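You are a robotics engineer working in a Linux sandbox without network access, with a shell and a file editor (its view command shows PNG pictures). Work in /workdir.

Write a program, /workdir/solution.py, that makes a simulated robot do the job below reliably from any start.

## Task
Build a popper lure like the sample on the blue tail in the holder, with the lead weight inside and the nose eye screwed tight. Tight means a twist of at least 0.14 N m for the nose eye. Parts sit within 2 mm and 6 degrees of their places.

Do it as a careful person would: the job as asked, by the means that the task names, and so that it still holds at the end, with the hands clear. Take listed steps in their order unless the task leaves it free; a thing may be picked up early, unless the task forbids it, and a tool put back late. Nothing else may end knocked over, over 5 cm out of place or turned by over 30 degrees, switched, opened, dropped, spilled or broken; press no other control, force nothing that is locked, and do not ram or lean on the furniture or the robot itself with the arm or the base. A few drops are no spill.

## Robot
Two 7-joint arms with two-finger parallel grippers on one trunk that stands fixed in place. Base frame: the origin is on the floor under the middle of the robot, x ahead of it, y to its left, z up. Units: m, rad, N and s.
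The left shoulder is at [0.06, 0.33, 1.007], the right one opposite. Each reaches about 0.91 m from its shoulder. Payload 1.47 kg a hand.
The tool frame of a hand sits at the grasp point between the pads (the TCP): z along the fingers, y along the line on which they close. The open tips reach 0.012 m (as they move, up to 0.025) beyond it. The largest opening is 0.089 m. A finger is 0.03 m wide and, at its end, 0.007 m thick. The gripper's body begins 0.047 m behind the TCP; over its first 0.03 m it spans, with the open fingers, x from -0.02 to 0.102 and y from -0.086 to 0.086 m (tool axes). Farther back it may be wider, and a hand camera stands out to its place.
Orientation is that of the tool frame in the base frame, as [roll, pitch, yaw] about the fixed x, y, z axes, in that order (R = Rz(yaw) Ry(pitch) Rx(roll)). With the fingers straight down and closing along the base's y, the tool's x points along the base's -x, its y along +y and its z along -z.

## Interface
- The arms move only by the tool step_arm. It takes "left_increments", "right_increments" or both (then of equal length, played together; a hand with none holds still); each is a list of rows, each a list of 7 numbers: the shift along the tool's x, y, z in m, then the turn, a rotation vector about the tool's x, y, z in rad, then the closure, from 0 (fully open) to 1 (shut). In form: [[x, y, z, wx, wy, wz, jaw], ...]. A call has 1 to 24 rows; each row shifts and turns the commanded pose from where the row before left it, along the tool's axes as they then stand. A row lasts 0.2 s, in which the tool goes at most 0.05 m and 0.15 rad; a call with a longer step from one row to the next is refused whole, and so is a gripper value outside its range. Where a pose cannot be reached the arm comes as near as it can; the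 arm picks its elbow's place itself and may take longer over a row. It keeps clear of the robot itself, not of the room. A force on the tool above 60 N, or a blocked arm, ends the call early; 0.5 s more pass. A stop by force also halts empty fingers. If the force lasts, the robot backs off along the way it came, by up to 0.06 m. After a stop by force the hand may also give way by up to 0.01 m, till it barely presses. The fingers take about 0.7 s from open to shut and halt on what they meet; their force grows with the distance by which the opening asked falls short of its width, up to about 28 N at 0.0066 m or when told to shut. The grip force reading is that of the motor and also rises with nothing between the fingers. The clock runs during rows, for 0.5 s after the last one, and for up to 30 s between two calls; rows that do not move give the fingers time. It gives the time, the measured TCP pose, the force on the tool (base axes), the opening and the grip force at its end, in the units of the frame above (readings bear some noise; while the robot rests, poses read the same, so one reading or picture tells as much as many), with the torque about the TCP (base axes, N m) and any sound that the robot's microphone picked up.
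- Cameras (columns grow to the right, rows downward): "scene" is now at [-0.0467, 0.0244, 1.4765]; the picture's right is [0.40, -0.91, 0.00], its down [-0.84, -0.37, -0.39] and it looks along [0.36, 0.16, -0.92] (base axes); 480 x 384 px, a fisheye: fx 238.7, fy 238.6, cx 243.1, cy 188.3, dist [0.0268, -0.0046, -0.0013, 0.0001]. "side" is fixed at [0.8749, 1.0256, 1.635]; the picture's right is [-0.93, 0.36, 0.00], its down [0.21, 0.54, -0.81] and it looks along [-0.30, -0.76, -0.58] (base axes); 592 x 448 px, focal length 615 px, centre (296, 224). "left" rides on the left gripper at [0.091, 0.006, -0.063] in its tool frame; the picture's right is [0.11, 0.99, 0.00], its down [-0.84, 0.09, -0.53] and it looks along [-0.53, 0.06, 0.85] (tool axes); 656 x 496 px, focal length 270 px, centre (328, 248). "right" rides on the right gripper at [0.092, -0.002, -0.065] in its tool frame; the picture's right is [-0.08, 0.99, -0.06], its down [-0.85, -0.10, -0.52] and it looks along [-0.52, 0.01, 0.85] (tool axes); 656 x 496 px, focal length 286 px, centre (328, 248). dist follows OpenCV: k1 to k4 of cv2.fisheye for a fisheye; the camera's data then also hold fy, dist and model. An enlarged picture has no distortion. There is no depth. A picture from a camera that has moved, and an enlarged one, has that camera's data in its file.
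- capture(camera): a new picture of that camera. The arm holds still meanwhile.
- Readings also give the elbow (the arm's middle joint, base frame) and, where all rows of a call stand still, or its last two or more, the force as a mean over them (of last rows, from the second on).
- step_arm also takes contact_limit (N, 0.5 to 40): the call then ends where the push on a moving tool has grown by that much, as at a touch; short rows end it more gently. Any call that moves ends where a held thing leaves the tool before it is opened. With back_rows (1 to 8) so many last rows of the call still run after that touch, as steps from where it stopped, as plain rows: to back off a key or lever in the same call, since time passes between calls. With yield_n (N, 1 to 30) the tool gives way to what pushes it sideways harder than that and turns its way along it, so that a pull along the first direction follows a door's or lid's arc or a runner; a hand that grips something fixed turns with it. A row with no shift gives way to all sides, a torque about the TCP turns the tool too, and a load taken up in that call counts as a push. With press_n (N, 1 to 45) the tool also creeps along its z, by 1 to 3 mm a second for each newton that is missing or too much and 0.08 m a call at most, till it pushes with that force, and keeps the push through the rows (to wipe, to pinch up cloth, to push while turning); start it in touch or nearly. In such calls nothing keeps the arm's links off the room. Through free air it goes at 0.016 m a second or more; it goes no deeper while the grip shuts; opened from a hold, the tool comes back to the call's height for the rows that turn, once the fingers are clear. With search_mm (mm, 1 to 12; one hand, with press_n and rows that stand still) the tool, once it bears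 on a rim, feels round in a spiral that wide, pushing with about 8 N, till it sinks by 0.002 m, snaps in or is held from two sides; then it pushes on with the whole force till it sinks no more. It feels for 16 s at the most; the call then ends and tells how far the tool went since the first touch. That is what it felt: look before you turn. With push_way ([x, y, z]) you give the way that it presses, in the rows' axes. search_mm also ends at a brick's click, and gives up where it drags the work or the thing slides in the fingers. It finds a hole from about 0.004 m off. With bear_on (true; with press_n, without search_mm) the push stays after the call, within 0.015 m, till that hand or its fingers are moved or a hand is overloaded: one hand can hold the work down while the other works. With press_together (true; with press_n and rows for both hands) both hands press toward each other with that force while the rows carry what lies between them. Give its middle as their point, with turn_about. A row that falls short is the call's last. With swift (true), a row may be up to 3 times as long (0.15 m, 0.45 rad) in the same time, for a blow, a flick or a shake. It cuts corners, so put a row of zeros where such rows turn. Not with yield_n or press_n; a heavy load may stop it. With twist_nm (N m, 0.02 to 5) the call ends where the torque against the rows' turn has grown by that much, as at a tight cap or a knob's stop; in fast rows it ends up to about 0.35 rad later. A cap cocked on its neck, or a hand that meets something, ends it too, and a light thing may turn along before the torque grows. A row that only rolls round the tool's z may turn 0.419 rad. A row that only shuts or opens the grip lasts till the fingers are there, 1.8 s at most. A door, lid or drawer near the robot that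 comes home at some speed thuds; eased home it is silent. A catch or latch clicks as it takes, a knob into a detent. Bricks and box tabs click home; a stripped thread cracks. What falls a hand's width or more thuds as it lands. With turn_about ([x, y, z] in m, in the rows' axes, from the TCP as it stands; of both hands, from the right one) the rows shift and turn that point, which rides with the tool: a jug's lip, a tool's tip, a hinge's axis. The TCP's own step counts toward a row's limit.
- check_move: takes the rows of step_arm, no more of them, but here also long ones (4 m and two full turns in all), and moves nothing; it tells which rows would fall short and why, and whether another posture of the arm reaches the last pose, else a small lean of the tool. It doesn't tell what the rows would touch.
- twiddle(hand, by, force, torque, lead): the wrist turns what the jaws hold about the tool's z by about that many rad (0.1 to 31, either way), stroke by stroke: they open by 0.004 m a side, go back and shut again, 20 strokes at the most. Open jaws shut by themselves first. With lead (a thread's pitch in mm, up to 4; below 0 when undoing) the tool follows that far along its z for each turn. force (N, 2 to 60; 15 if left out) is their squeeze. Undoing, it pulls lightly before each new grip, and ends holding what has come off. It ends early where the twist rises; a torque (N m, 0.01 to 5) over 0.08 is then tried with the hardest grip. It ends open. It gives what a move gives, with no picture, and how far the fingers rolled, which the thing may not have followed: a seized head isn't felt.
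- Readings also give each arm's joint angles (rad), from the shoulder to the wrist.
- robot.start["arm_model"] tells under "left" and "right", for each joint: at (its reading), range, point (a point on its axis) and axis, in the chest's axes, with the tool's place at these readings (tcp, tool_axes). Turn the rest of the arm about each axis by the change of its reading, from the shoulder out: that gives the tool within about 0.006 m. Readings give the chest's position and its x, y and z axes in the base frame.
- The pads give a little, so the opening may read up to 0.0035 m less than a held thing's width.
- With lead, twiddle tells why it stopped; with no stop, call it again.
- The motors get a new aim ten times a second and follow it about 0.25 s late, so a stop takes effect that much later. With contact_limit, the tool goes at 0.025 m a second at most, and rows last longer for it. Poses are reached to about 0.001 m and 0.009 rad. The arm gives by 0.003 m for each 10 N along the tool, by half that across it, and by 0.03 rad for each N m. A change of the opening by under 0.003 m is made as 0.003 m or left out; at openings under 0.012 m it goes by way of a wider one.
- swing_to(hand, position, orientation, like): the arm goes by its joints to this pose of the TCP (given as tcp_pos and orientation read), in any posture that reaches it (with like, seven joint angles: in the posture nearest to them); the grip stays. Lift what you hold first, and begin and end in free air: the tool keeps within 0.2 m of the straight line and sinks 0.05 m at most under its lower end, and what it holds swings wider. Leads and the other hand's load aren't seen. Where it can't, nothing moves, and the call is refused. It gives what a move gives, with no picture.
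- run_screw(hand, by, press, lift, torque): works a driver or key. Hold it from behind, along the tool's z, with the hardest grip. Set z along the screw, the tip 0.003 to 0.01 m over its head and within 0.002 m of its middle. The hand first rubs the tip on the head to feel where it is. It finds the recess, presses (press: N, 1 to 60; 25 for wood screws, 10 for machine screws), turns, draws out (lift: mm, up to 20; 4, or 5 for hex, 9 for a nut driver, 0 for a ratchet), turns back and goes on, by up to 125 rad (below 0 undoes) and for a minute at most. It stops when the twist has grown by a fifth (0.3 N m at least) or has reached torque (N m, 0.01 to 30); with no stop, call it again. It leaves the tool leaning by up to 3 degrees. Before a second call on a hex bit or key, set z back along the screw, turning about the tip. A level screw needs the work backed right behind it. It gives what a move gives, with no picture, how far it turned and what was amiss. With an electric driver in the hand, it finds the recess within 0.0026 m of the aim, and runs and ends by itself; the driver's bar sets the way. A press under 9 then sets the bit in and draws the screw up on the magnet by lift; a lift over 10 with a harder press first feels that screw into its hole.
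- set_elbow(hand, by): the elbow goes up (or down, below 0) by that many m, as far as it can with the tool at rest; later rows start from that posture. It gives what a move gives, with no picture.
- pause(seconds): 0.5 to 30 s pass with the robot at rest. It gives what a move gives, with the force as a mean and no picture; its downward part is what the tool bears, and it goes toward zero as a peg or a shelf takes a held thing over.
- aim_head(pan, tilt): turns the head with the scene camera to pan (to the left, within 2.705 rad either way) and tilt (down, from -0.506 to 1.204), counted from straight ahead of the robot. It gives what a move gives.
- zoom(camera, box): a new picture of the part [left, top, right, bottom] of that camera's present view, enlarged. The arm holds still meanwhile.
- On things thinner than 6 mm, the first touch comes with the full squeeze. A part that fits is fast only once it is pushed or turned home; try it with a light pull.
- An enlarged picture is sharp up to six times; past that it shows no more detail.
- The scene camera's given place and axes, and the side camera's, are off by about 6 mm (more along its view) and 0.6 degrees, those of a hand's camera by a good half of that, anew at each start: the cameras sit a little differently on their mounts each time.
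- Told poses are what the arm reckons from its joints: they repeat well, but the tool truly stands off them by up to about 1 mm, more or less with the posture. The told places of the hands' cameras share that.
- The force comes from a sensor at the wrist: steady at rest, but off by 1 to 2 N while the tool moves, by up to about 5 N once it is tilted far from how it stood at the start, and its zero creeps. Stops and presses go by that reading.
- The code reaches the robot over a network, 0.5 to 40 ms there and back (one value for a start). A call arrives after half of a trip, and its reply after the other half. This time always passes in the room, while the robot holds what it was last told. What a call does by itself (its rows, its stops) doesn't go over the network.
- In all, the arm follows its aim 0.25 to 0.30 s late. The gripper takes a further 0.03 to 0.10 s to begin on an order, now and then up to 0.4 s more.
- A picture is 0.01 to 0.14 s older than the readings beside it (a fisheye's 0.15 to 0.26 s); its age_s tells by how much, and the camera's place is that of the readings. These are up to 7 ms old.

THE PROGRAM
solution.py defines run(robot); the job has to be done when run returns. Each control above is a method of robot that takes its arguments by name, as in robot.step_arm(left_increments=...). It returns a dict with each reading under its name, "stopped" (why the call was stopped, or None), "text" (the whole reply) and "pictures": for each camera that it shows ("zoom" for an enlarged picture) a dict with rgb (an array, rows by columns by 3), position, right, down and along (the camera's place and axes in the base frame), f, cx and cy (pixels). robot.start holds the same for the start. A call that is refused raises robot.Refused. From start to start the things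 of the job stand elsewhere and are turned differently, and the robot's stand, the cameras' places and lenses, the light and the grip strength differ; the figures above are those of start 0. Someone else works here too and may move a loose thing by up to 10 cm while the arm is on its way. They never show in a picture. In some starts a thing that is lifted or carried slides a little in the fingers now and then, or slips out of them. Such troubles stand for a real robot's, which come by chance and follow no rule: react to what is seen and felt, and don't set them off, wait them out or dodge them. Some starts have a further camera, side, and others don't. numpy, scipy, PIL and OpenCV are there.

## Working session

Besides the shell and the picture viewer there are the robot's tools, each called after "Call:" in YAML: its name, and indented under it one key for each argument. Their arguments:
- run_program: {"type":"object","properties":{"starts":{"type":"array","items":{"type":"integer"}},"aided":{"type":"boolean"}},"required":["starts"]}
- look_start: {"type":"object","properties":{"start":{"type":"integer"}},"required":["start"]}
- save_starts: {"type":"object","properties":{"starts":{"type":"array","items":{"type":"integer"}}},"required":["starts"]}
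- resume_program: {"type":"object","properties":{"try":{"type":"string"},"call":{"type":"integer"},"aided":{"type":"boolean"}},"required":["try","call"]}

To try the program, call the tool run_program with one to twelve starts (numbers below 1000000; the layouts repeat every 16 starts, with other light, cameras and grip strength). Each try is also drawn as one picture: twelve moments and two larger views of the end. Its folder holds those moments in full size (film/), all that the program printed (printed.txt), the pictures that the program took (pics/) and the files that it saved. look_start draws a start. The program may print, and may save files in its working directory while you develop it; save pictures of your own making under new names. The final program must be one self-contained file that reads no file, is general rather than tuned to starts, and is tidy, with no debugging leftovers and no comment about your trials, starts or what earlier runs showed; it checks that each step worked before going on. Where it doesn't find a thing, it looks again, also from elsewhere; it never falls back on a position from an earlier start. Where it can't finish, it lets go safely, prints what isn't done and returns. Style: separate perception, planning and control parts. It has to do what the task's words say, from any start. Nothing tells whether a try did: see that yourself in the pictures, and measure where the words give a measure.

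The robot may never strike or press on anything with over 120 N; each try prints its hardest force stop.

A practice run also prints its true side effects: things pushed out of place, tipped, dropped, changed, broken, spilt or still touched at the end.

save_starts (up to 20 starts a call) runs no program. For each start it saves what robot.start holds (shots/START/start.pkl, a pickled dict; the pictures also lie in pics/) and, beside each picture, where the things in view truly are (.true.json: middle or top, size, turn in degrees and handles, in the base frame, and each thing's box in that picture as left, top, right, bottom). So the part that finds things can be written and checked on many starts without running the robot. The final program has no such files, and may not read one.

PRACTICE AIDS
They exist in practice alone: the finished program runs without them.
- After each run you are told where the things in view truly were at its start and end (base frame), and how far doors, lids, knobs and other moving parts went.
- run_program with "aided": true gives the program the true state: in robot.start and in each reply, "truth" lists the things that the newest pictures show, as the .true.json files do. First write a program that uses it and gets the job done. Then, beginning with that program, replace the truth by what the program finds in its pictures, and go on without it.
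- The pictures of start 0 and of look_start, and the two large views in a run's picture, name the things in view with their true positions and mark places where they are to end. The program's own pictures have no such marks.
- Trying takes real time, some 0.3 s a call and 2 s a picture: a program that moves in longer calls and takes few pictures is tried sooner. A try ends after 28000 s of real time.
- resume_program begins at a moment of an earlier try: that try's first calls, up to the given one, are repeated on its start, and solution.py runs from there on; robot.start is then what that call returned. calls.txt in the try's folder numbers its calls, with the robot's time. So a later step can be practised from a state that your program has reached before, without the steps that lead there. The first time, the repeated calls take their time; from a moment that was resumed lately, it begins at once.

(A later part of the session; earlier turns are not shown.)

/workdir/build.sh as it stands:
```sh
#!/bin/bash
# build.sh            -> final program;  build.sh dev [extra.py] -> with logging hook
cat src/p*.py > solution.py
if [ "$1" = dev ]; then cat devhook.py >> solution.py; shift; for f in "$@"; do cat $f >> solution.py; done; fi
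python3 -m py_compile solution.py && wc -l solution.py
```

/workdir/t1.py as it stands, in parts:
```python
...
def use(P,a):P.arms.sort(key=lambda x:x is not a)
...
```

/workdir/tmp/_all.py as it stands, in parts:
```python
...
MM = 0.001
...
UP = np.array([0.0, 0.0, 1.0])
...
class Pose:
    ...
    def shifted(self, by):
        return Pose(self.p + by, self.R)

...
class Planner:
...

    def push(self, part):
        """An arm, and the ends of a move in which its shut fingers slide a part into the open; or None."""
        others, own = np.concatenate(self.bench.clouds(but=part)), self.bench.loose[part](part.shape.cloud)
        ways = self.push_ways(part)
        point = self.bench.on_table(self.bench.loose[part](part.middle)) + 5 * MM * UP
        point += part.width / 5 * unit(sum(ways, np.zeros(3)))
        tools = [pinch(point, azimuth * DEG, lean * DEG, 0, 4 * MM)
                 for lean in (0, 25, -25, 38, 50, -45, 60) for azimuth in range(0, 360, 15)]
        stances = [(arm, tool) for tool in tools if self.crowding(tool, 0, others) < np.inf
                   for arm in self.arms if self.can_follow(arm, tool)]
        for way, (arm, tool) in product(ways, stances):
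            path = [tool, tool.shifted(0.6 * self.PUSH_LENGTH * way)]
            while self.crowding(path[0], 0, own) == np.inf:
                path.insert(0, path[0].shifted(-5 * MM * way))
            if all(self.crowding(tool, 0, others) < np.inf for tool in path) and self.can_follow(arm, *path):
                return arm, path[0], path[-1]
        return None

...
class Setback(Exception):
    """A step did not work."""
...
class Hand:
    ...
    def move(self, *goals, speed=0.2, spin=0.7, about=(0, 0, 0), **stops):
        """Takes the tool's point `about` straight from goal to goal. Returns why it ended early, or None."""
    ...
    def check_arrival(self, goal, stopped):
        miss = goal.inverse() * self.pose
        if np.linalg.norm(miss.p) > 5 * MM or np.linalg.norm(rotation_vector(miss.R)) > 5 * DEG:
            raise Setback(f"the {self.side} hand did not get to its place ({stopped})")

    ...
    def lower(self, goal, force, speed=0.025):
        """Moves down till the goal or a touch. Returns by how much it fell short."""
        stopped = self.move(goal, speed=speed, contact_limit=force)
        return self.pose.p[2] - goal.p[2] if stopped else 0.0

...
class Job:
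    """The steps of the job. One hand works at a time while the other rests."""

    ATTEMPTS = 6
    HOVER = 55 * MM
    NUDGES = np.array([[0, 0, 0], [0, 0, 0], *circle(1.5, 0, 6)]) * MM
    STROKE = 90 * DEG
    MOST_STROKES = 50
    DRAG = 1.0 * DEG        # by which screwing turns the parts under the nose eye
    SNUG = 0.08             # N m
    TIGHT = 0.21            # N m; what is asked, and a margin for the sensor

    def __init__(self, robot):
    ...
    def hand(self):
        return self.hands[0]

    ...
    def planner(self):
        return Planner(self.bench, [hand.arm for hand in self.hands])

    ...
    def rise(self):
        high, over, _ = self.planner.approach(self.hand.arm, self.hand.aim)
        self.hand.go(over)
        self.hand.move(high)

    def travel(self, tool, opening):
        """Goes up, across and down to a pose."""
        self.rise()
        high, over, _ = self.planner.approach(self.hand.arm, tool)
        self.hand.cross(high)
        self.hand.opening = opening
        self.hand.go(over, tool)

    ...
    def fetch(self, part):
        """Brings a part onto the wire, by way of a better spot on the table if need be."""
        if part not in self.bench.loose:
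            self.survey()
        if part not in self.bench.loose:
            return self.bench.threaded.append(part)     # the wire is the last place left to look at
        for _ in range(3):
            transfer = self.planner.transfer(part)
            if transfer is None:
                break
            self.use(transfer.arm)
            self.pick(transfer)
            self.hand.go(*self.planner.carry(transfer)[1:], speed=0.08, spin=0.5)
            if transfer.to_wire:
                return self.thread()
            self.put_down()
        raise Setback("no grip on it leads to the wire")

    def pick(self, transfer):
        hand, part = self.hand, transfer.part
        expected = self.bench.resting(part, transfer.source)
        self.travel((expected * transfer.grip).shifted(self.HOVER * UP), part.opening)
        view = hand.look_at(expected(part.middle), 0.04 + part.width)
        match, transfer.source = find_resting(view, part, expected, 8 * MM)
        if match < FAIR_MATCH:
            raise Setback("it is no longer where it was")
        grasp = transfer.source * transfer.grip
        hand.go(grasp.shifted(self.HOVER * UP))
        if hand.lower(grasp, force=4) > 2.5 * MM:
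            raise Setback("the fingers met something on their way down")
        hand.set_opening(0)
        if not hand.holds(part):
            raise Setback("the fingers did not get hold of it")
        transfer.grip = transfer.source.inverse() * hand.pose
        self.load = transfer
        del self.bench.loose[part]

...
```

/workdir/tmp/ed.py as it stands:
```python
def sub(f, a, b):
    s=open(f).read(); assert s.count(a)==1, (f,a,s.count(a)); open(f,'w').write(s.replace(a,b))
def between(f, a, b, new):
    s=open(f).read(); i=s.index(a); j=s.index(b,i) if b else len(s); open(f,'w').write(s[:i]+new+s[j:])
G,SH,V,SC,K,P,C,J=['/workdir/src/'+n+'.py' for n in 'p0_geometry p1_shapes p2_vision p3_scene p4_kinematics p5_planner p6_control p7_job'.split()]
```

```bash
cd /workdir && cat > tmp/e40.py <<'EOF'
from ed import *
sub(J, '''            if transfer is None:
                break
''', '''            if transfer is None:
                self.push(part)
                break
''')
sub(J, '''    def pick(self, transfer):
''', '''    def push(self, part):
        """Slides a part away from what hems it in, if there is room for that."""
        plan = self.planner.push(part)
        if plan:
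            arm, start, end = plan
            self.use(arm)
            self.travel(start.shifted(self.HOVER * UP), 0)
            if self.hand.lower(start, force=4) < 2.5 * MM:
                self.hand.move(end, speed=0.025, contact_limit=4)
            self.rise()

    def pick(self, transfer):
''')
sub(J, "    ATTEMPTS = 6\n", "    ATTEMPTS = 9\n")
sub(C, '''raise Setback(f"the {self.side} hand did not get to its place ({stopped})")''', '''raise Setback(f"the {self.side} hand stopped short ({stopped or 'for no given reason'})")''')
EOF
PYTHONPATH=tmp python3 tmp/e40.py && ./build.sh dev && OMP_NUM_THREADS=1 timeout 550 python3 mock.py 0 1 2 3 4 5; cat t1.py | head -40; cat x6.py mkres.py
```

```text
1686 solution.py
The lure is built and its nose eye is tight.
0 427 calls 672 s; cpu 9 (-0.44, 40) (0.123, 15, 'right') [1.0, 1.0]
The lure is built and its nose eye is tight.
1 385 calls 626 s; cpu 6 (-0.44, 41) (0.149, 59, 'left') [0.0, 1.0]
The lure is built and its nose eye is tight.
2 431 calls 698 s; cpu 7 (-0.44, 39) (0.081, 169, 'left') [1.0, -179.0]
The lure is built and its nose eye is tight.
3 404 calls 644 s; cpu 6 (-0.44, 39) (0.161, 163, 'left') [0.0, 1.0]
The lure is built and its nose eye is tight.
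4 388 calls 639 s; cpu 6 (-0.464, 179) (0.05, 367, 'left') [1.0, 0.0]
The lure is built and its nose eye is tight.
5 412 calls 661 s; cpu 7 (-0.44, 39) (0.14, 214, 'left') [1.0, 0.0]
from dv import *
sys.path.insert(0,'tmp');from lay import layout
NAMES = {WEIGHT: 'lead weight', BODY: 'white lure body', COLLAR: 'silver hook collar', HEAD: 'red lure head', NOSE: 'nose eye'}
ST=[0,1,2,3,4,5,22,7,8,57,26,11,12,13,14,31]
def world(s):
    T=layout(s);d=pickle.load(open(f'shots/{s}/start.pkl','rb'))
    table=T['lead weight']['foot_top_z'][0]
    t=T.get('blue lure tail',dict(centre=[.733,.02],yaw=-90))
    b=Bench(Pose([*t['centre'][:2],table+TAIL_HEIGHT]).spun(t['yaw']*DEG))
    b.sample=Pose(b.tail([-.03,.09,SAMPLE_HEIGHT-TAIL_HEIGHT]),tilted(t['yaw']*DEG+np.pi/2,np.pi/2))
    for p in PARTS:
        e=T[NAMES[p]];b.loose[p]=p.resting(tilted(e['yaw']*DEG,e['tilt']*DEG),b.on_table(np.array(e['centre'])))
        if p is COLLAR:b.loose[p]=b.loose[p]*Pose([-.005,0,0])
    b.bare_spots=[q.p for q in b.loose.values()]
    chest=Pose(d["chest position"], np.array(d["chest axes"]).T)
    arms=[Kinematics(d['arm_model'][x],chest) for x in('left','right')]

    return b,Planner(b,arms)
def desc(arm,tool):
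    az=heading(tool.R[:,1])+np.pi/2;return '%4d/%3d'%(wrap(az-arm.bearing(tool.p))/DEG,round(np.arctan2(tool.R[2,0],-tool.R[2,2])/DEG))
def use(P,a):P.arms.sort(key=lambda x:x is not a)
if __name__=='__main__':
  for s in (map(int,sys.argv[1:]) if sys.argv[1:] else ST):
    b,P=world(s);row='%2d cal%d tab%d'%(s%16,len(list(P.wire_viewpoints())),len(list(P.table_viewpoints())))
    for p in PARTS:
        t0=time.time()
        while True:
            t=P.transfer(p)
            if t is None: row+=' | NONE';break
            use(P,t.arm);cl=np.concatenate(b.clouds(but=p))
            row+=' | %s%s%s>%s r%2d'%('' if t.to_wire else 'RELAY','LR'[int(t.arm.outward<0)],desc(t.arm,t.source*t.grip),desc(t.arm,t.goal*t.grip),gap(t.source*t.grip,gripper_boxes(p.width+.012),cl)/MM)
            if t.to_wire:break
            b.loose[p]=t.goal
        del b.loose[p];b.threaded.append(p);row+=' %.0fs'%(time.time()-t0)
    row+=' side%s'%desc(P.arms[0],next(P.side_viewpoints()))
    k=P.stroke(NOSE,b.place(NOSE),-np.pi/2,False);row+=' str %s'%(k and 'LR'[int(k[0].outward<0)]+desc(*k))
    row+=' flat '+''.join((lambda k:'LR'[int(k[0].outward<0)]+str(round((b.tail.yaw-azimuth_of(k[1]))/DEG+a)%180//10) if k else '-')(P.stroke(NOSE,b.place(NOSE).spun(a*DEG),-np.pi/6,True)) for a in range(0,180,10))
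    print(row.replace('  ',' ').replace('/ ','/'),flush=True)
def _run(robot):
    job = resumed(robot)
    call = Link.call
    def c(self, control, **kw):
        r = call(self, control, **kw)
        t = r.get('truth', [])
        log('   TRUTH', [(x['name'][:6], x['yaw'], x.get('tilt')) for x in t if x['name'][:4] in ('red ', 'nose', 'silv', 'whit', 'blue') and 'tub' not in x['name']])
        return r
    Link.call = c
    job.screw_on()
    job.withdraw()
"""mkres.py RUNFOLDER side n_threaded -> xr.py : job state for resume tests"""
from dv import *
import re
folder,side,k=sys.argv[1],sys.argv[2],int(sys.argv[3])
mounts={}
with open(folder+'/views.pkl','rb') as f:
    while True:
        try:n,s,pic,m,po,w=pickle.load(f)
        except EOFError: break
        mounts[s]=(m['p'].tolist(),m['R'].tolist())
L=open(folder+'/log.txt').read()
tips=[[float(x)/1e3 for x in t.split()] for t in re.findall(r'solve_mount.*\), \[(.*?)\]\]',L)]
yaw=float(re.search(r'find_threaded.*?yaw(\S+)',L).group(1))
sm=re.search(r'find_sample.*=> P\(\[(.*?)\] yaw(\S+)',L)
open('xr.py','w').write(f'''
def resumed(robot):
    robot.start['pictures'] = {{s: robot.capture(camera=s)['pictures'][s] for s in ('left', 'right')}}
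    job = Job(robot)
    for h, t in zip(job.hands, {tips}):
        h.mount = Pose(*{mounts}[h.side]); h.wire_tip = np.array(t); h.opening = h.width
    if job.hand.side != '{side}': job.hands.reverse()
    job.bench = Bench(Pose().spun({yaw} * DEG)); job.bench.note_tip(job.hand.wire_tip)
    job.bench.sample = Pose(np.array({[float(x) for x in sm.group(1).split()]}) / 1e3, tilted({sm.group(2)} * DEG, np.pi / 2))
    job.bench.threaded = list(PARTS[:{k}])
    return job
''')
```

Call:
run_program:
  starts: [153,154,155,156,158,159,160,161,162,163,164,166]

```text
start 153: the program ran to its end; ended at 722 s after 448 calls; force stops 0; side effects: none; picture: runs/025_start153/film.png
truly, at the start (base frame, m): lead weight middle [0.71, 0.237, 0.8], turned 3.0 degrees; white lure body middle [0.619, 0.034, 0.813], turned -94.0 degrees; silver hook collar middle [0.705, 0.049, 0.794], turned 169.0 degrees; red lure head middle [0.642, 0.26, 0.814], turned -88.0 degrees; nose eye middle [0.651, 0.337, 0.795], turned 111.0 degrees
truly, at the end (base frame, m): lead weight middle [0.714, 0.135, 0.862], turned 11.0 degrees; white lure body middle [0.714, 0.135, 0.886], turned -91.0 degrees; silver hook collar middle [0.714, 0.13, 0.912], turned -86.0 degrees; red lure head middle [0.714, 0.135, 0.94], turned -88.0 degrees; nose eye middle [0.714, 0.135, 0.972], turned 79.0 degrees; blue lure tail middle [0.714, 0.135, 0.878], turned -88.0 degrees; lure sample middle [0.819, 0.126, 0.815], turned -84.0 degrees; tackle drawer middle [0.746, 0.259, 0.671], slid to 0.0 (shut 0.0, open 0.32); blue tub lid middle [0.934, 0.286, 0.847], turned -86.0 degrees; white rinse tub middle [0.934, 0.286, 0.82], turned -86.0 degrees; measuring jug middle [1.001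, 0.099, 0.863], turned 116.0 degrees
truly, parts that move: tackle drawer slides from 0 (shut) to 320 (open) mm: 0 at the start, 0 to 0 on the way, 0 at the end; tool drawer slides from 0 (shut) to 320 (open) mm: 40 at the start, 40 to 40 on the way, 40 at the end
The lure is built and its nose eye is tight.

start 154: the program ran to its end; ended at 1017 s after 813 calls; force stops 0; side effects: none; picture: runs/025_start154/film.png
truly, at the start (base frame, m): lead weight middle [0.68, -0.24, 0.81], turned -138.0 degrees; white lure body middle [0.617, 0.159, 0.823], turned 127.0 degrees; silver hook collar middle [0.603, -0.037, 0.804], turned -75.0 degrees; red lure head middle [0.712, 0.066, 0.824], turned 10.0 degrees; nose eye middle [0.643, -0.13, 0.805], turned 153.0 degrees
truly, at the end (base frame, m): lead weight middle [0.707, -0.105, 0.872], turned -136.0 degrees; white lure body middle [0.707, -0.105, 0.896], turned 107.0 degrees; silver hook collar middle [0.706, -0.11, 0.922], turned -93.0 degrees; red lure head middle [0.708, -0.106, 0.95], turned -91.0 degrees; nose eye middle [0.717, -0.117, 0.976], turned 10.0 degrees; blue lure tail middle [0.707, -0.106, 0.888], turned -93.0 degrees; lure sample middle [0.798, -0.075, 0.825], turned -82.0 degrees; tackle drawer middle [0.756, 0.013, 0.681], slid to 0.0 (shut 0.0, open 0.32); blue tub lid middle [0.945, 0.015, 0.857], turned -93.0 degrees; measuring jug middle [0.954, -0.199, 0.873], turned 87.0 degrees; white rinse tub middle [0.945, 0.015, 0.83], turned -93.0 degrees; nail brush middle [0.938, 0.16, 0.817], turned 9.0 degrees
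truly, parts that move: tackle drawer slides from 0 (shut) to 320 (open) mm: 0 at the start, 0 to 0 on the way, 0 at the end; tool drawer slides from 0 (shut) to 320 (open) mm: 0 at the start, 0 to 0 on the way, 0 at the end; drive head switch turns from 0 (shut) to 48 (open) degrees: -0 at the start, -0 to -0 on the way, -0 at the end
Setback with the lead weight: the fingers did not get hold of it.
Setback with the lead weight: the right hand stopped short (stopped in row 10 (right hand): the held thing left the tool; the commanded pose is now the measured one).
Setback with the nose eye: the right hand stopped short (stopped in row 9 (right hand): the held thing left the tool; the commanded pose is now the measured one).
Setback with the nose eye: the fingers missed its ring.
Setback with the nose eye: it is not to be seen.
Setback with the nose eye: it is not to be seen.
Setback with the nose eye: it is not to be seen.
Setback with the nose eye: it is not to be seen.
Setback with the nose eye: it is not to be seen.
Setback with the nose eye: the fingers missed its ring.
Setback with the nose eye: it is not to be seen.
Stopped: the nose eye could not be mounted.
Not mounted: nose eye

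start 155: the program ran to its end; ended at 837 s after 513 calls; force stops 0; side effects: none; picture: runs/025_start155/film.png
truly, at the start (base frame, m): lead weight middle [0.706, 0.138, 0.803], turned 154.0 degrees; white lure body middle [0.683, -0.061, 0.815], turned -57.0 degrees; silver hook collar middle [0.698, 0.202, 0.797], turned 151.0 degrees; red lure head middle [0.6, -0.05, 0.817], turned 135.0 degrees; nose eye middle [0.642, 0.09, 0.798], turned 67.0 degrees; blue lure tail middle [0.71, 0.045, 0.881], turned -93.0 degrees
truly, at the end (base frame, m): lead weight middle [0.71, 0.045, 0.865], turned 156.0 degrees; white lure body middle [0.71, 0.046, 0.888], turned -33.0 degrees; silver hook collar middle [0.71, 0.041, 0.915], turned -95.0 degrees; red lure head middle [0.71, 0.045, 0.942], turned 87.0 degrees; nose eye middle [0.71, 0.045, 0.974], turned 59.0 degrees; blue lure tail middle [0.71, 0.045, 0.881], turned -95.0 degrees; lure sample middle [0.813, 0.034, 0.818], turned -91.0 degrees; tackle drawer middle [0.758, 0.164, 0.674], slid to 0.0 (shut 0.0, open 0.32); blue tub lid middle [0.967, 0.143, 0.85], turned -70.0 degrees; white rinse tub middle [0.967, 0.143, 0.823], turned -70.0 degrees; measuring jug middle [0.987, -0.062, 0.865], turned 96.0 degrees
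truly, parts that move: tackle drawer slides from 0 (shut) to 320 (open) mm: 0 at the start, 0 to 0 on the way, 0 at the end
Setback with the lead weight: it is no longer where it was.
The lure is built and its nose eye is tight.

start 156: the program ran to its end; ended at 781 s after 527 calls; force stops 0; side effects: none; picture: runs/025_start156/film.png
truly, at the start (base frame, m): lead weight middle [0.724, -0.093, 0.814], turned -70.0 degrees; white lure body middle [0.593, 0.181, 0.827], turned 93.0 degrees; silver hook collar middle [0.654, 0.281, 0.808], turned 172.0 degrees; red lure head middle [0.607, 0.125, 0.828], turned 87.0 degrees; nose eye middle [0.613, -0.028, 0.809], turned 25.0 degrees; blue lure tail middle [0.666, 0.033, 0.893], turned -88.0 degrees
truly, at the end (base frame, m): lead weight middle [0.666, 0.033, 0.876], turned -60.0 degrees; white lure body middle [0.666, 0.033, 0.9], turned 69.0 degrees; silver hook collar middle [0.666, 0.028, 0.926], turned -92.0 degrees; red lure head middle [0.666, 0.033, 0.954], turned 90.0 degrees; nose eye middle [0.666, 0.033, 0.986], turned -11.0 degrees; blue lure tail middle [0.666, 0.033, 0.892], turned -90.0 degrees; lure sample middle [0.765, 0.066, 0.829], turned -89.0 degrees; tackle drawer middle [0.643, 0.154, 0.685], slid to 0.0596 (shut 0.0, open 0.32); measuring jug middle [0.92, 0.009, 0.877], turned 166.0 degrees; blue tub lid middle [0.915, 0.188, 0.861], turned -77.0 degrees; white rinse tub middle [0.915, 0.188, 0.834], turned -77.0 degrees; nail brush middle [0.843, 0.331, 0.821], turned 23.0 degrees
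truly, parts that move: tackle drawer slides from 0 (shut) to 320 (open) mm: 59.6 at the start, 59.6 to 59.6 on the way, 59.6 at the end; tool drawer slides from 0 (shut) to 320 (open) mm: 0 at the start, 0 to 0 on the way, 0 at the end; drive head switch turns from 0 (shut) to 48 (open) degrees: -0 at the start, -0 to -0 on the way, -0 at the end
Setback with the white body: the fingers did not get hold of it.
The lure is built and its nose eye is tight.

start 158: the program ran to its end; ended at 695 s after 443 calls; force stops 0; side effects: none; picture: runs/025_start158/film.png
truly, at the start (base frame, m): lead weight middle [0.577, 0.06, 0.809], turned -135.0 degrees; white lure body middle [0.508, 0.065, 0.821], turned 50.0 degrees; silver hook collar middle [0.601, -0.043, 0.803], turned 126.0 degrees; red lure head middle [0.603, 0.159, 0.823], turned 43.0 degrees; nose eye middle [0.542, 0.244, 0.804], turned 51.0 degrees; blue lure tail middle [0.631, 0.057, 0.887], turned -93.0 degrees
truly, at the end (base frame, m): lead weight middle [0.63, 0.057, 0.871], turned -111.0 degrees; white lure body middle [0.63, 0.057, 0.894], turned 75.0 degrees; silver hook collar middle [0.63, 0.053, 0.921], turned -94.0 degrees; red lure head middle [0.631, 0.057, 0.949], turned 87.0 degrees; nose eye middle [0.631, 0.057, 0.98], turned -28.0 degrees; blue lure tail middle [0.631, 0.057, 0.887], turned -95.0 degrees; lure sample middle [0.738, 0.073, 0.824], turned -92.0 degrees; tackle drawer middle [0.652, 0.177, 0.68], slid to 0.0253 (shut 0.0, open 0.32); measuring jug middle [0.864, -0.047, 0.871], turned 112.0 degrees; blue tub lid middle [0.867, 0.181, 0.856], turned -93.0 degrees; white rinse tub middle [0.867, 0.181, 0.829], turned -93.0 degrees
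truly, parts that move: tackle drawer slides from 0 (shut) to 320 (open) mm: 25.3 at the start, 25.3 to 25.3 on the way, 25.3 at the end; tool drawer slides from 0 (shut) to 320 (open) mm: 35.6 at the start, 35.6 to 35.6 on the way, 35.6 at the end
The lure is built and its nose eye is tight.

start 159: the program ran to its end; ended at 742 s after 462 calls; force stops 0; side effects: none; picture: runs/025_start159/film.png
truly, at the start (base frame, m): lead weight middle [0.57, 0.191, 0.809], turned 31.0 degrees; white lure body middle [0.689, 0.153, 0.822], turned -166.0 degrees; silver hook collar middle [0.653, 0.032, 0.803], turned 125.0 degrees; red lure head middle [0.731, 0.278, 0.823], turned 141.0 degrees; nose eye middle [0.626, 0.143, 0.804], turned 156.0 degrees; blue lure tail middle [0.689, 0.092, 0.887], turned -85.0 degrees
truly, at the end (base frame, m): lead weight middle [0.689, 0.091, 0.871], turned 20.0 degrees; white lure body middle [0.688, 0.091, 0.895], turned -132.0 degrees; silver hook collar middle [0.689, 0.087, 0.921], turned -85.0 degrees; red lure head middle [0.689, 0.092, 0.949], turned 95.0 degrees; nose eye middle [0.689, 0.091, 0.981], turned 51.0 degrees; blue lure tail middle [0.689, 0.091, 0.887], turned -86.0 degrees; lure sample middle [0.784, 0.084, 0.824], turned -78.0 degrees; tackle drawer middle [0.718, 0.216, 0.68], slid to 0.0 (shut 0.0, open 0.32); blue tub lid middle [0.925, 0.221, 0.856], turned -70.0 degrees; white rinse tub middle [0.925, 0.221, 0.829], turned -70.0 degrees; measuring jug middle [0.981, 0.03, 0.872], turned 133.0 degrees
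truly, parts that move: tackle drawer slides from 0 (shut) to 320 (open) mm: 0 at the start, 0 to 0 on the way, 0 at the end; drive head switch turns from 0 (shut) to 48 (open) degrees: -0 at the start, -0 to -0 on the way, -0 at the end
The lure is built and its nose eye is tight.

start 160: the program ran to its end; ended at 742 s after 461 calls; force stops 0; side effects: none; picture: runs/025_start160/film.png
truly, at the start (base frame, m): lead weight middle [0.562, 0.246, 0.812], turned -33.0 degrees; white lure body middle [0.62, 0.04, 0.825], turned 171.0 degrees; silver hook collar middle [0.639, 0.351, 0.806], turned 175.0 degrees; red lure head middle [0.732, 0.314, 0.826], turned -65.0 degrees; nose eye middle [0.632, 0.176, 0.807], turned 55.0 degrees
truly, at the end (base frame, m): lead weight middle [0.684, 0.125, 0.874], turned -36.0 degrees; white lure body middle [0.684, 0.125, 0.898], turned -70.0 degrees; silver hook collar middle [0.684, 0.12, 0.924], turned -90.0 degrees; red lure head middle [0.684, 0.125, 0.952], turned -91.0 degrees; nose eye middle [0.684, 0.125, 0.983], turned -18.0 degrees; blue lure tail middle [0.684, 0.125, 0.89], turned -91.0 degrees; lure sample middle [0.769, 0.133, 0.827], turned -99.0 degrees; tackle drawer middle [0.677, 0.246, 0.683], slid to 0.0453 (shut 0.0, open 0.32); measuring jug middle [0.904, 0.039, 0.875], turned 148.0 degrees; blue tub lid middle [0.91, 0.266, 0.859], turned -89.0 degrees; white rinse tub middle [0.91, 0.266, 0.832], turned -89.0 degrees
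truly, parts that move: tackle drawer slides from 0 (shut) to 320 (open) mm: 45.3 at the start, 45.3 to 45.3 on the way, 45.3 at the end; drive head switch turns from 0 (shut) to 48 (open) degrees: -0 at the start, -0 to -0 on the way, -0 at the end; tool drawer slides from 0 (shut) to 320 (open) mm: 0 at the start, 0 to 0 on the way, 0 at the end
The lure is built and its nose eye is tight.

start 161: the program ran to its end; ended at 798 s after 506 calls; force stops 0; side effects: none; picture: runs/025_start161/film.png
truly, at the start (base frame, m): lead weight middle [0.703, 0.148, 0.803], turned -109.0 degrees; white lure body middle [0.637, 0.184, 0.816], turned -162.0 degrees; silver hook collar middle [0.621, 0.088, 0.797], turned -102.0 degrees; red lure head middle [0.59, -0.01, 0.817], turned -119.0 degrees; nose eye middle [0.571, -0.084, 0.798], turned 79.0 degrees
truly, at the end (base frame, m): lead weight middle [0.697, 0.041, 0.865], turned -114.0 degrees; white lure body middle [0.697, 0.041, 0.889], turned 152.0 degrees; silver hook collar middle [0.697, 0.036, 0.915], turned -91.0 degrees; red lure head middle [0.697, 0.041, 0.943], turned -92.0 degrees; nose eye middle [0.697, 0.041, 0.975], turned 44.0 degrees; blue lure tail middle [0.697, 0.041, 0.881], turned -91.0 degrees; lure sample middle [0.787, 0.032, 0.818], turned -84.0 degrees; tackle drawer middle [0.735, 0.164, 0.674], slid to 0.0 (shut 0.0, open 0.32); blue tub lid middle [0.933, 0.143, 0.85], turned -94.0 degrees; white rinse tub middle [0.933, 0.143, 0.823], turned -94.0 degrees; measuring jug middle [0.96, -0.043, 0.866], turned 142.0 degrees; nail brush middle [0.876, 0.334, 0.81], turned -33.0 degrees
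truly, parts that move: tackle drawer slides from 0 (shut) to 320 (open) mm: 0 at the start, 0 to 0 on the way, 0 at the end
Setback with the red head: it is no longer where it was.
The lure is built and its nose eye is tight.

start 162: the program ran to its end; ended at 783 s after 502 calls; force stops 0; side effects: none; picture: runs/025_start162/film.png
truly, at the start (base frame, m): lead weight middle [0.713, 0.147, 0.811], turned 79.0 degrees; white lure body middle [0.581, -0.16, 0.824], turned 137.0 degrees; silver hook collar middle [0.672, 0.086, 0.805], turned -172.0 degrees; red lure head middle [0.655, -0.154, 0.825], turned -21.0 degrees; nose eye middle [0.575, 0.045, 0.806], turned -31.0 degrees; blue lure tail middle [0.686, -0.022, 0.889], turned -88.0 degrees
truly, at the end (base frame, m): lead weight middle [0.686, -0.021, 0.873], turned 59.0 degrees; white lure body middle [0.686, -0.022, 0.897], turned 171.0 degrees; silver hook collar middle [0.686, -0.027, 0.923], turned -90.0 degrees; red lure head middle [0.686, -0.021, 0.951], turned -90.0 degrees; nose eye middle [0.686, -0.022, 0.983], turned 50.0 degrees; blue lure tail middle [0.686, -0.022, 0.889], turned -90.0 degrees; lure sample middle [0.779, -0.022, 0.826], turned -90.0 degrees; tackle drawer middle [0.723, 0.101, 0.682], slid to 0.0 (shut 0.0, open 0.32); blue tub lid middle [0.932, 0.117, 0.858], turned -87.0 degrees; white rinse tub middle [0.932, 0.117, 0.831], turned -87.0 degrees; measuring jug middle [0.962, -0.074, 0.874], turned 129.0 degrees
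truly, parts that move: tackle drawer slides from 0 (shut) to 320 (open) mm: 0 at the start, 0 to 0 on the way, 0 at the end
Setback with the nose eye: the left hand stopped short (stopped in row 5 (left hand): the held thing left the tool; the commanded pose is now the measured one).
Setback with the nose eye: no grip on it leads to the wire.
The lure is built and its nose eye is tight.

start 163: the program ran to its end; ended at 682 s after 432 calls; force stops 0; side effects: none; picture: runs/025_start163/film.png
truly, at the start (base frame, m): lead weight middle [0.511, 0.235, 0.811], turned 0.0 degrees; white lure body middle [0.536, 0.082, 0.824], turned -58.0 degrees; silver hook collar middle [0.612, 0.156, 0.805], turned 178.0 degrees; red lure head middle [0.593, 0.268, 0.825], turned -13.0 degrees; nose eye middle [0.545, -0.078, 0.806], turned 40.0 degrees; blue lure tail middle [0.639, 0.073, 0.889], turned -87.0 degrees
truly, at the end (base frame, m): lead weight middle [0.639, 0.073, 0.873], turned -13.0 degrees; white lure body middle [0.639, 0.073, 0.897], turned -87.0 degrees; silver hook collar middle [0.639, 0.068, 0.923], turned -89.0 degrees; red lure head middle [0.639, 0.073, 0.951], turned -92.0 degrees; nose eye middle [0.639, 0.073, 0.983], turned 60.0 degrees; blue lure tail middle [0.639, 0.073, 0.889], turned -89.0 degrees; lure sample middle [0.727, 0.086, 0.826], turned -78.0 degrees; tackle drawer middle [0.635, 0.194, 0.682], slid to 0.0398 (shut 0.0, open 0.32); measuring jug middle [0.864, 0.023, 0.874], turned 101.0 degrees; blue tub lid middle [0.863, 0.218, 0.858], turned -87.0 degrees; white rinse tub middle [0.863, 0.218, 0.831], turned -87.0 degrees
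truly, parts that move: tackle drawer slides from 0 (shut) to 320 (open) mm: 39.8 at the start, 39.8 to 39.8 on the way, 39.8 at the end; tool drawer slides from 0 (shut) to 320 (open) mm: 0 at the start, 0 to 0 on the way, 0 at the end
The lure is built and its nose eye is tight.

start 164: the program ran to its end; ended at 985 s after 650 calls; force stops 0; side effects: none; picture: runs/025_start164/film.png
truly, at the start (base frame, m): lead weight middle [0.526, 0.161, 0.806], turned 103.0 degrees; white lure body middle [0.637, -0.129, 0.819], turned 49.0 degrees; silver hook collar middle [0.574, 0.039, 0.8], turned 10.0 degrees; red lure head middle [0.514, -0.177, 0.82], turned -52.0 degrees; nose eye middle [0.584, 0.093, 0.801], turned -167.0 degrees; blue lure tail middle [0.62, -0.065, 0.884], turned -93.0 degrees
truly, at the end (base frame, m): lead weight middle [0.62, -0.065, 0.868], turned 73.0 degrees; white lure body middle [0.62, -0.065, 0.892], turned 45.0 degrees; silver hook collar middle [0.62, -0.069, 0.918], turned -94.0 degrees; red lure head middle [0.621, -0.065, 0.946], turned 87.0 degrees; nose eye middle [0.62, -0.065, 0.978], turned 31.0 degrees; blue lure tail middle [0.62, -0.065, 0.884], turned -95.0 degrees; lure sample middle [0.724, -0.056, 0.821], turned -90.0 degrees; tackle drawer middle [0.64, 0.056, 0.677], slid to 0.0284 (shut 0.0, open 0.32); blue tub lid middle [0.852, 0.064, 0.853], turned -75.0 degrees; white rinse tub middle [0.852, 0.064, 0.826], turned -75.0 degrees; measuring jug middle [0.911, -0.17, 0.869], turned 130.0 degrees
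truly, parts that move: tackle drawer slides from 0 (shut) to 320 (open) mm: 28.4 at the start, 28.4 to 28.4 on the way, 28.4 at the end; tool drawer slides from 0 (shut) to 320 (open) mm: 50.1 at the start, 50.1 to 50.1 on the way, 50.1 at the end
Setback with the lead weight: the fingers did not get hold of it.
Setback with the hook collar: the left hand stopped short (stopped in row 8 (left hand): the held thing left the tool; the commanded pose is now the measured one).
Setback with the hook collar: the left hand stopped short (stopped in row 6 (left hand): the held thing left the tool; the commanded pose is now the measured one).
Setback with the nose eye: the left hand stopped short (stopped in row 5 (left hand): the held thing left the tool; the commanded pose is now the measured one).
The lure is built and its nose eye is tight.

start 166: the program ran to its end; ended at 739 s after 481 calls; force stops 0; side effects: none; picture: runs/025_start166/film.png
truly, at the start (base frame, m): lead weight middle [0.519, 0.081, 0.809], turned 120.0 degrees; white lure body middle [0.529, -0.015, 0.822], turned 11.0 degrees; silver hook collar middle [0.528, 0.207, 0.803], turned 84.0 degrees; red lure head middle [0.66, 0.254, 0.823], turned 2.0 degrees; nose eye middle [0.546, 0.044, 0.804], turned -153.0 degrees; blue lure tail middle [0.629, 0.06, 0.887], turned -86.0 degrees
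truly, at the end (base frame, m): lead weight middle [0.63, 0.06, 0.871], turned 125.0 degrees; white lure body middle [0.63, 0.06, 0.895], turned -1.0 degrees; silver hook collar middle [0.63, 0.055, 0.921], turned -87.0 degrees; red lure head middle [0.63, 0.06, 0.949], turned -85.0 degrees; nose eye middle [0.63, 0.06, 0.981], turned 49.0 degrees; blue lure tail middle [0.63, 0.06, 0.887], turned -88.0 degrees; lure sample middle [0.716, 0.095, 0.824], turned -77.0 degrees; tackle drawer middle [0.662, 0.185, 0.68], slid to 0.0 (shut 0.0, open 0.32); blue tub lid middle [0.842, 0.219, 0.856], turned -90.0 degrees; white rinse tub middle [0.842, 0.219, 0.829], turned -90.0 degrees; measuring jug middle [0.921, 0.011, 0.872], turned 91.0 degrees
truly, parts that move: tackle drawer slides from 0 (shut) to 320 (open) mm: 0 at the start, 0 to 0 on the way, 0 at the end; tool drawer slides from 0 (shut) to 320 (open) mm: 35 at the start, 35 to 35 on the way, 35 at the end
Setback with the hook collar: the left hand stopped short (stopped in row 17 (left hand): the held thing left the tool; the commanded pose is now the measured one).
The lure is built and its nose eye is tight.
```

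```bash
cd /workdir; grep -n "PRINT" runs/025_start154/log.txt; L=$(grep -n "PRINT.*nose eye: the right" runs/025_start154/log.txt | head -1 | cut -d: -f1); sed -n "$((L-32)),$((L+10))p" runs/025_start154/log.txt | grep -v "^   J" | cut -c1-260
```

```text
186:# PRINT 98 Setback with the lead weight: the fingers did not get hold of it.
301:# PRINT 142 Setback with the lead weight: the right hand stopped short (stopped in row 10 (right hand): the held thing left the tool; the commanded pose is now the measured one).
627:# PRINT 298 Setback with the nose eye: the right hand stopped short (stopped in row 9 (right hand): the held thing left the tool; the commanded pose is now the measured one).
803:# PRINT 375 Setback with the nose eye: the fingers missed its ring.
841:# PRINT 395 Setback with the nose eye: it is not to be seen.
1050:# PRINT 472 Setback with the nose eye: it is not to be seen.
1255:# PRINT 547 Setback with the nose eye: it is not to be seen.
1462:# PRINT 623 Setback with the nose eye: it is not to be seen.
1667:# PRINT 698 Setback with the nose eye: it is not to be seen.
1891:# PRINT 782 Setback with the nose eye: the fingers missed its ring.
1931:# PRINT 803 Setback with the nose eye: it is not to be seen.
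1936:# PRINT 805 Stopped: the nose eye could not be mounted.
1941:# PRINT 807 Not mounted: nose eye
283 t364.9 swing r   -> p [ 595.2 -105.9 1072.1] F [0.3, 0.1, 0.1] T [0.0, 0.05, -0.02] w56.2 g 0.1  
284 t367.1 step_ r 8 rows [-124.9    0.    48.4    0.   645.8    0. ]  -> p [ 595.7 -105.6  937.1] F [-0.2, 0.3, 0.6] T [0.02, 0.06, -0.06] w88.5 g 0.0  
285 pause F [0.2, -0.4, -0.1] [0.2, 0.3, 0.7]
286 zoom {'camera': 'right', 'box': [237, 88, 436, 238]}
# 286 find_threaded v286 red head P([ 707.3 -105.8  926.2] yaw-93.9 tilt0.0) => [0.672, P([ 707.7 -106.3  926.5] yaw88.8 tilt0.0)] 0.2s
# 286 transfer  nose eye => T(R P([ 641.2 -133.1  827.3] yaw61.8 tilt130.0) -> P([617.8 157.2 827.3] yaw91.8 tilt130.0) wire=False) 0.8s
287 t370.3 step_ r 3 rows [109.9   0.  -35.7   0.    0.    0. ]  -> p [ 594.7 -105.6 1052.1] F [0.4, 0.1, 0.7] T [0.02, 0.1, -0.05] w88.5 g 0.1  
288 t371.9 step_ r 5 rows [  16.5    0.   -10.7    0.  -645.8    0. ]  -> p [ 595.5 -106.  1072. ] F [0.3, 0.1, 0.2] T [0.0, 0.04, -0.03] w88.5 g 0.0  
289 t374.3 step_ r 9 rows [  22.1   43.3   15.5  618.5    0.  -883.3]  -> p [ 641.3 -132.7 1072.2] F [0.0, 0.4, 0.2] T [-0.04, 0.0, -0.01] w88.5 g 0.1  
290 t375.6 swing r   -> p [ 641.9 -133.2 1071.7] F [0.4, 0.2, 0.4] T [-0.04, 0.05, 0.02] w88.5 g 0.0  
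291 t377.5 step_ r 7 rows [-141.9    0.   125.7    0.   261.8    0. ]  -> p [ 641.6 -133.5  881.4] F [-0.1, 0.2, 0.3] T [-0.02, -0.02, -0.01] w34.6 g 0.1  
292 pause F [0.1, -0.6, -0.1] [0.0, 0.4, 0.4]
293 zoom {'camera': 'right', 'box': [267, 313, 403, 415]}
# 293 find_resting v293 nose eye P([ 634.9 -144.8  807.7] yaw151.8 tilt100.0) 0.008 => [0.639, P([ 634.8 -144.4  807.7] yaw151.6 tilt100.0)] 0.1s
294 t379.4 step_ r 1 rows [ 0.1 -0.2  0.2 -2.3  0.   1.9]  -> p [ 641.4 -133.5  881.5] F [-0.1, 0.3, 0.4] T [-0.03, -0.01, -0.02] w34.6 g 0.0  
295 t382.1 step_ r 11 rows [-42.1  -0.1  35.4   0.    0.    0. ] {'contact_limit': 4} -> p [ 641.3 -133.1  827.3] F [0.1, 0.8, 1.1] T [-0.03, -0.01, -0.02] w34.6 g 0.0  
# 295 lower => 0.000 0.0s
296 t383.5 step_ r 2 rows [0. 0. 0. 0. 0. 0.]  -> p [ 641.5 -133.2  827.7] F [-0.1, 0.3, 2.9] T [-0.03, 0.02, 0.01] w22.4 g 27.9  
297 t389.0 step_ r 24 rows [ 210.2  -66.4    9.4  220.8    3.3 -184. ]  -> p [629.7  24.5 982.3] F [0.1, 0.0, 0.0] T [0.02, -0.01, 0.03] w22.4 g 28.2  
298 t391.3 step_ r 20 rows [ -23.7  -23.6  190.3  185.2    0.1 -154.9]  -> p [621.  126.9 982.6] F [0.2, 0.4, 0.5] T [-0.07, -0.01, 0.04] w0.0 g 23.1 stopped in row 9 (right hand): the held thing left the tool; the commanded pose is now the {'heard': 'thud'}
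# PRINT 298 Setback with the nose eye: the right hand stopped short (stopped in row 9 (right hand): the held thing left the tool; the commanded pose is now the measured one).
299 t392.6 step_ r 2 rows [0. 0. 0. 0. 0. 0.]  -> p [621.3 127.  983. ] F [0.2, 0.5, 0.2] T [-0.04, 0.0, 0.04] w33.8 g 0.1  
300 t393.6 step_ r 2 rows [ 48.7  -0.1 -40.8   0.    0.    0. ]  -> p [ 621.2  126.9 1046.3] F [0.5, 0.7, 0.2] T [-0.06, 0.02, 0.07] w33.8 g 0.0  
301 t394.7 step_ r 2 rows [  18.2   -1.7  -18.9   -0.8 -262.1   -0.7]  -> p [ 619.2  125.3 1071.8] F [0.1, 0.2, 0.1] T [0.0, 0.0, 0.02] w33.8 g 0.1  
302 t397.6 step_ r 12 rows [  -9.5  -21.1  -44.3 -888.     0.  1268.2]  -> p [ 577.5  113.5 1103.4] F [0.5, 0.0, 0.0] T [0.0, 0.06, -0.01] w33.8 g 0.1  
303 t398.9 swing r   -> p [ 577.8  114.  1103. ] F [-0.3, 0.3, 0.2] T [-0.03, -0.01, -0.04] w33.8 g 0.1  
```

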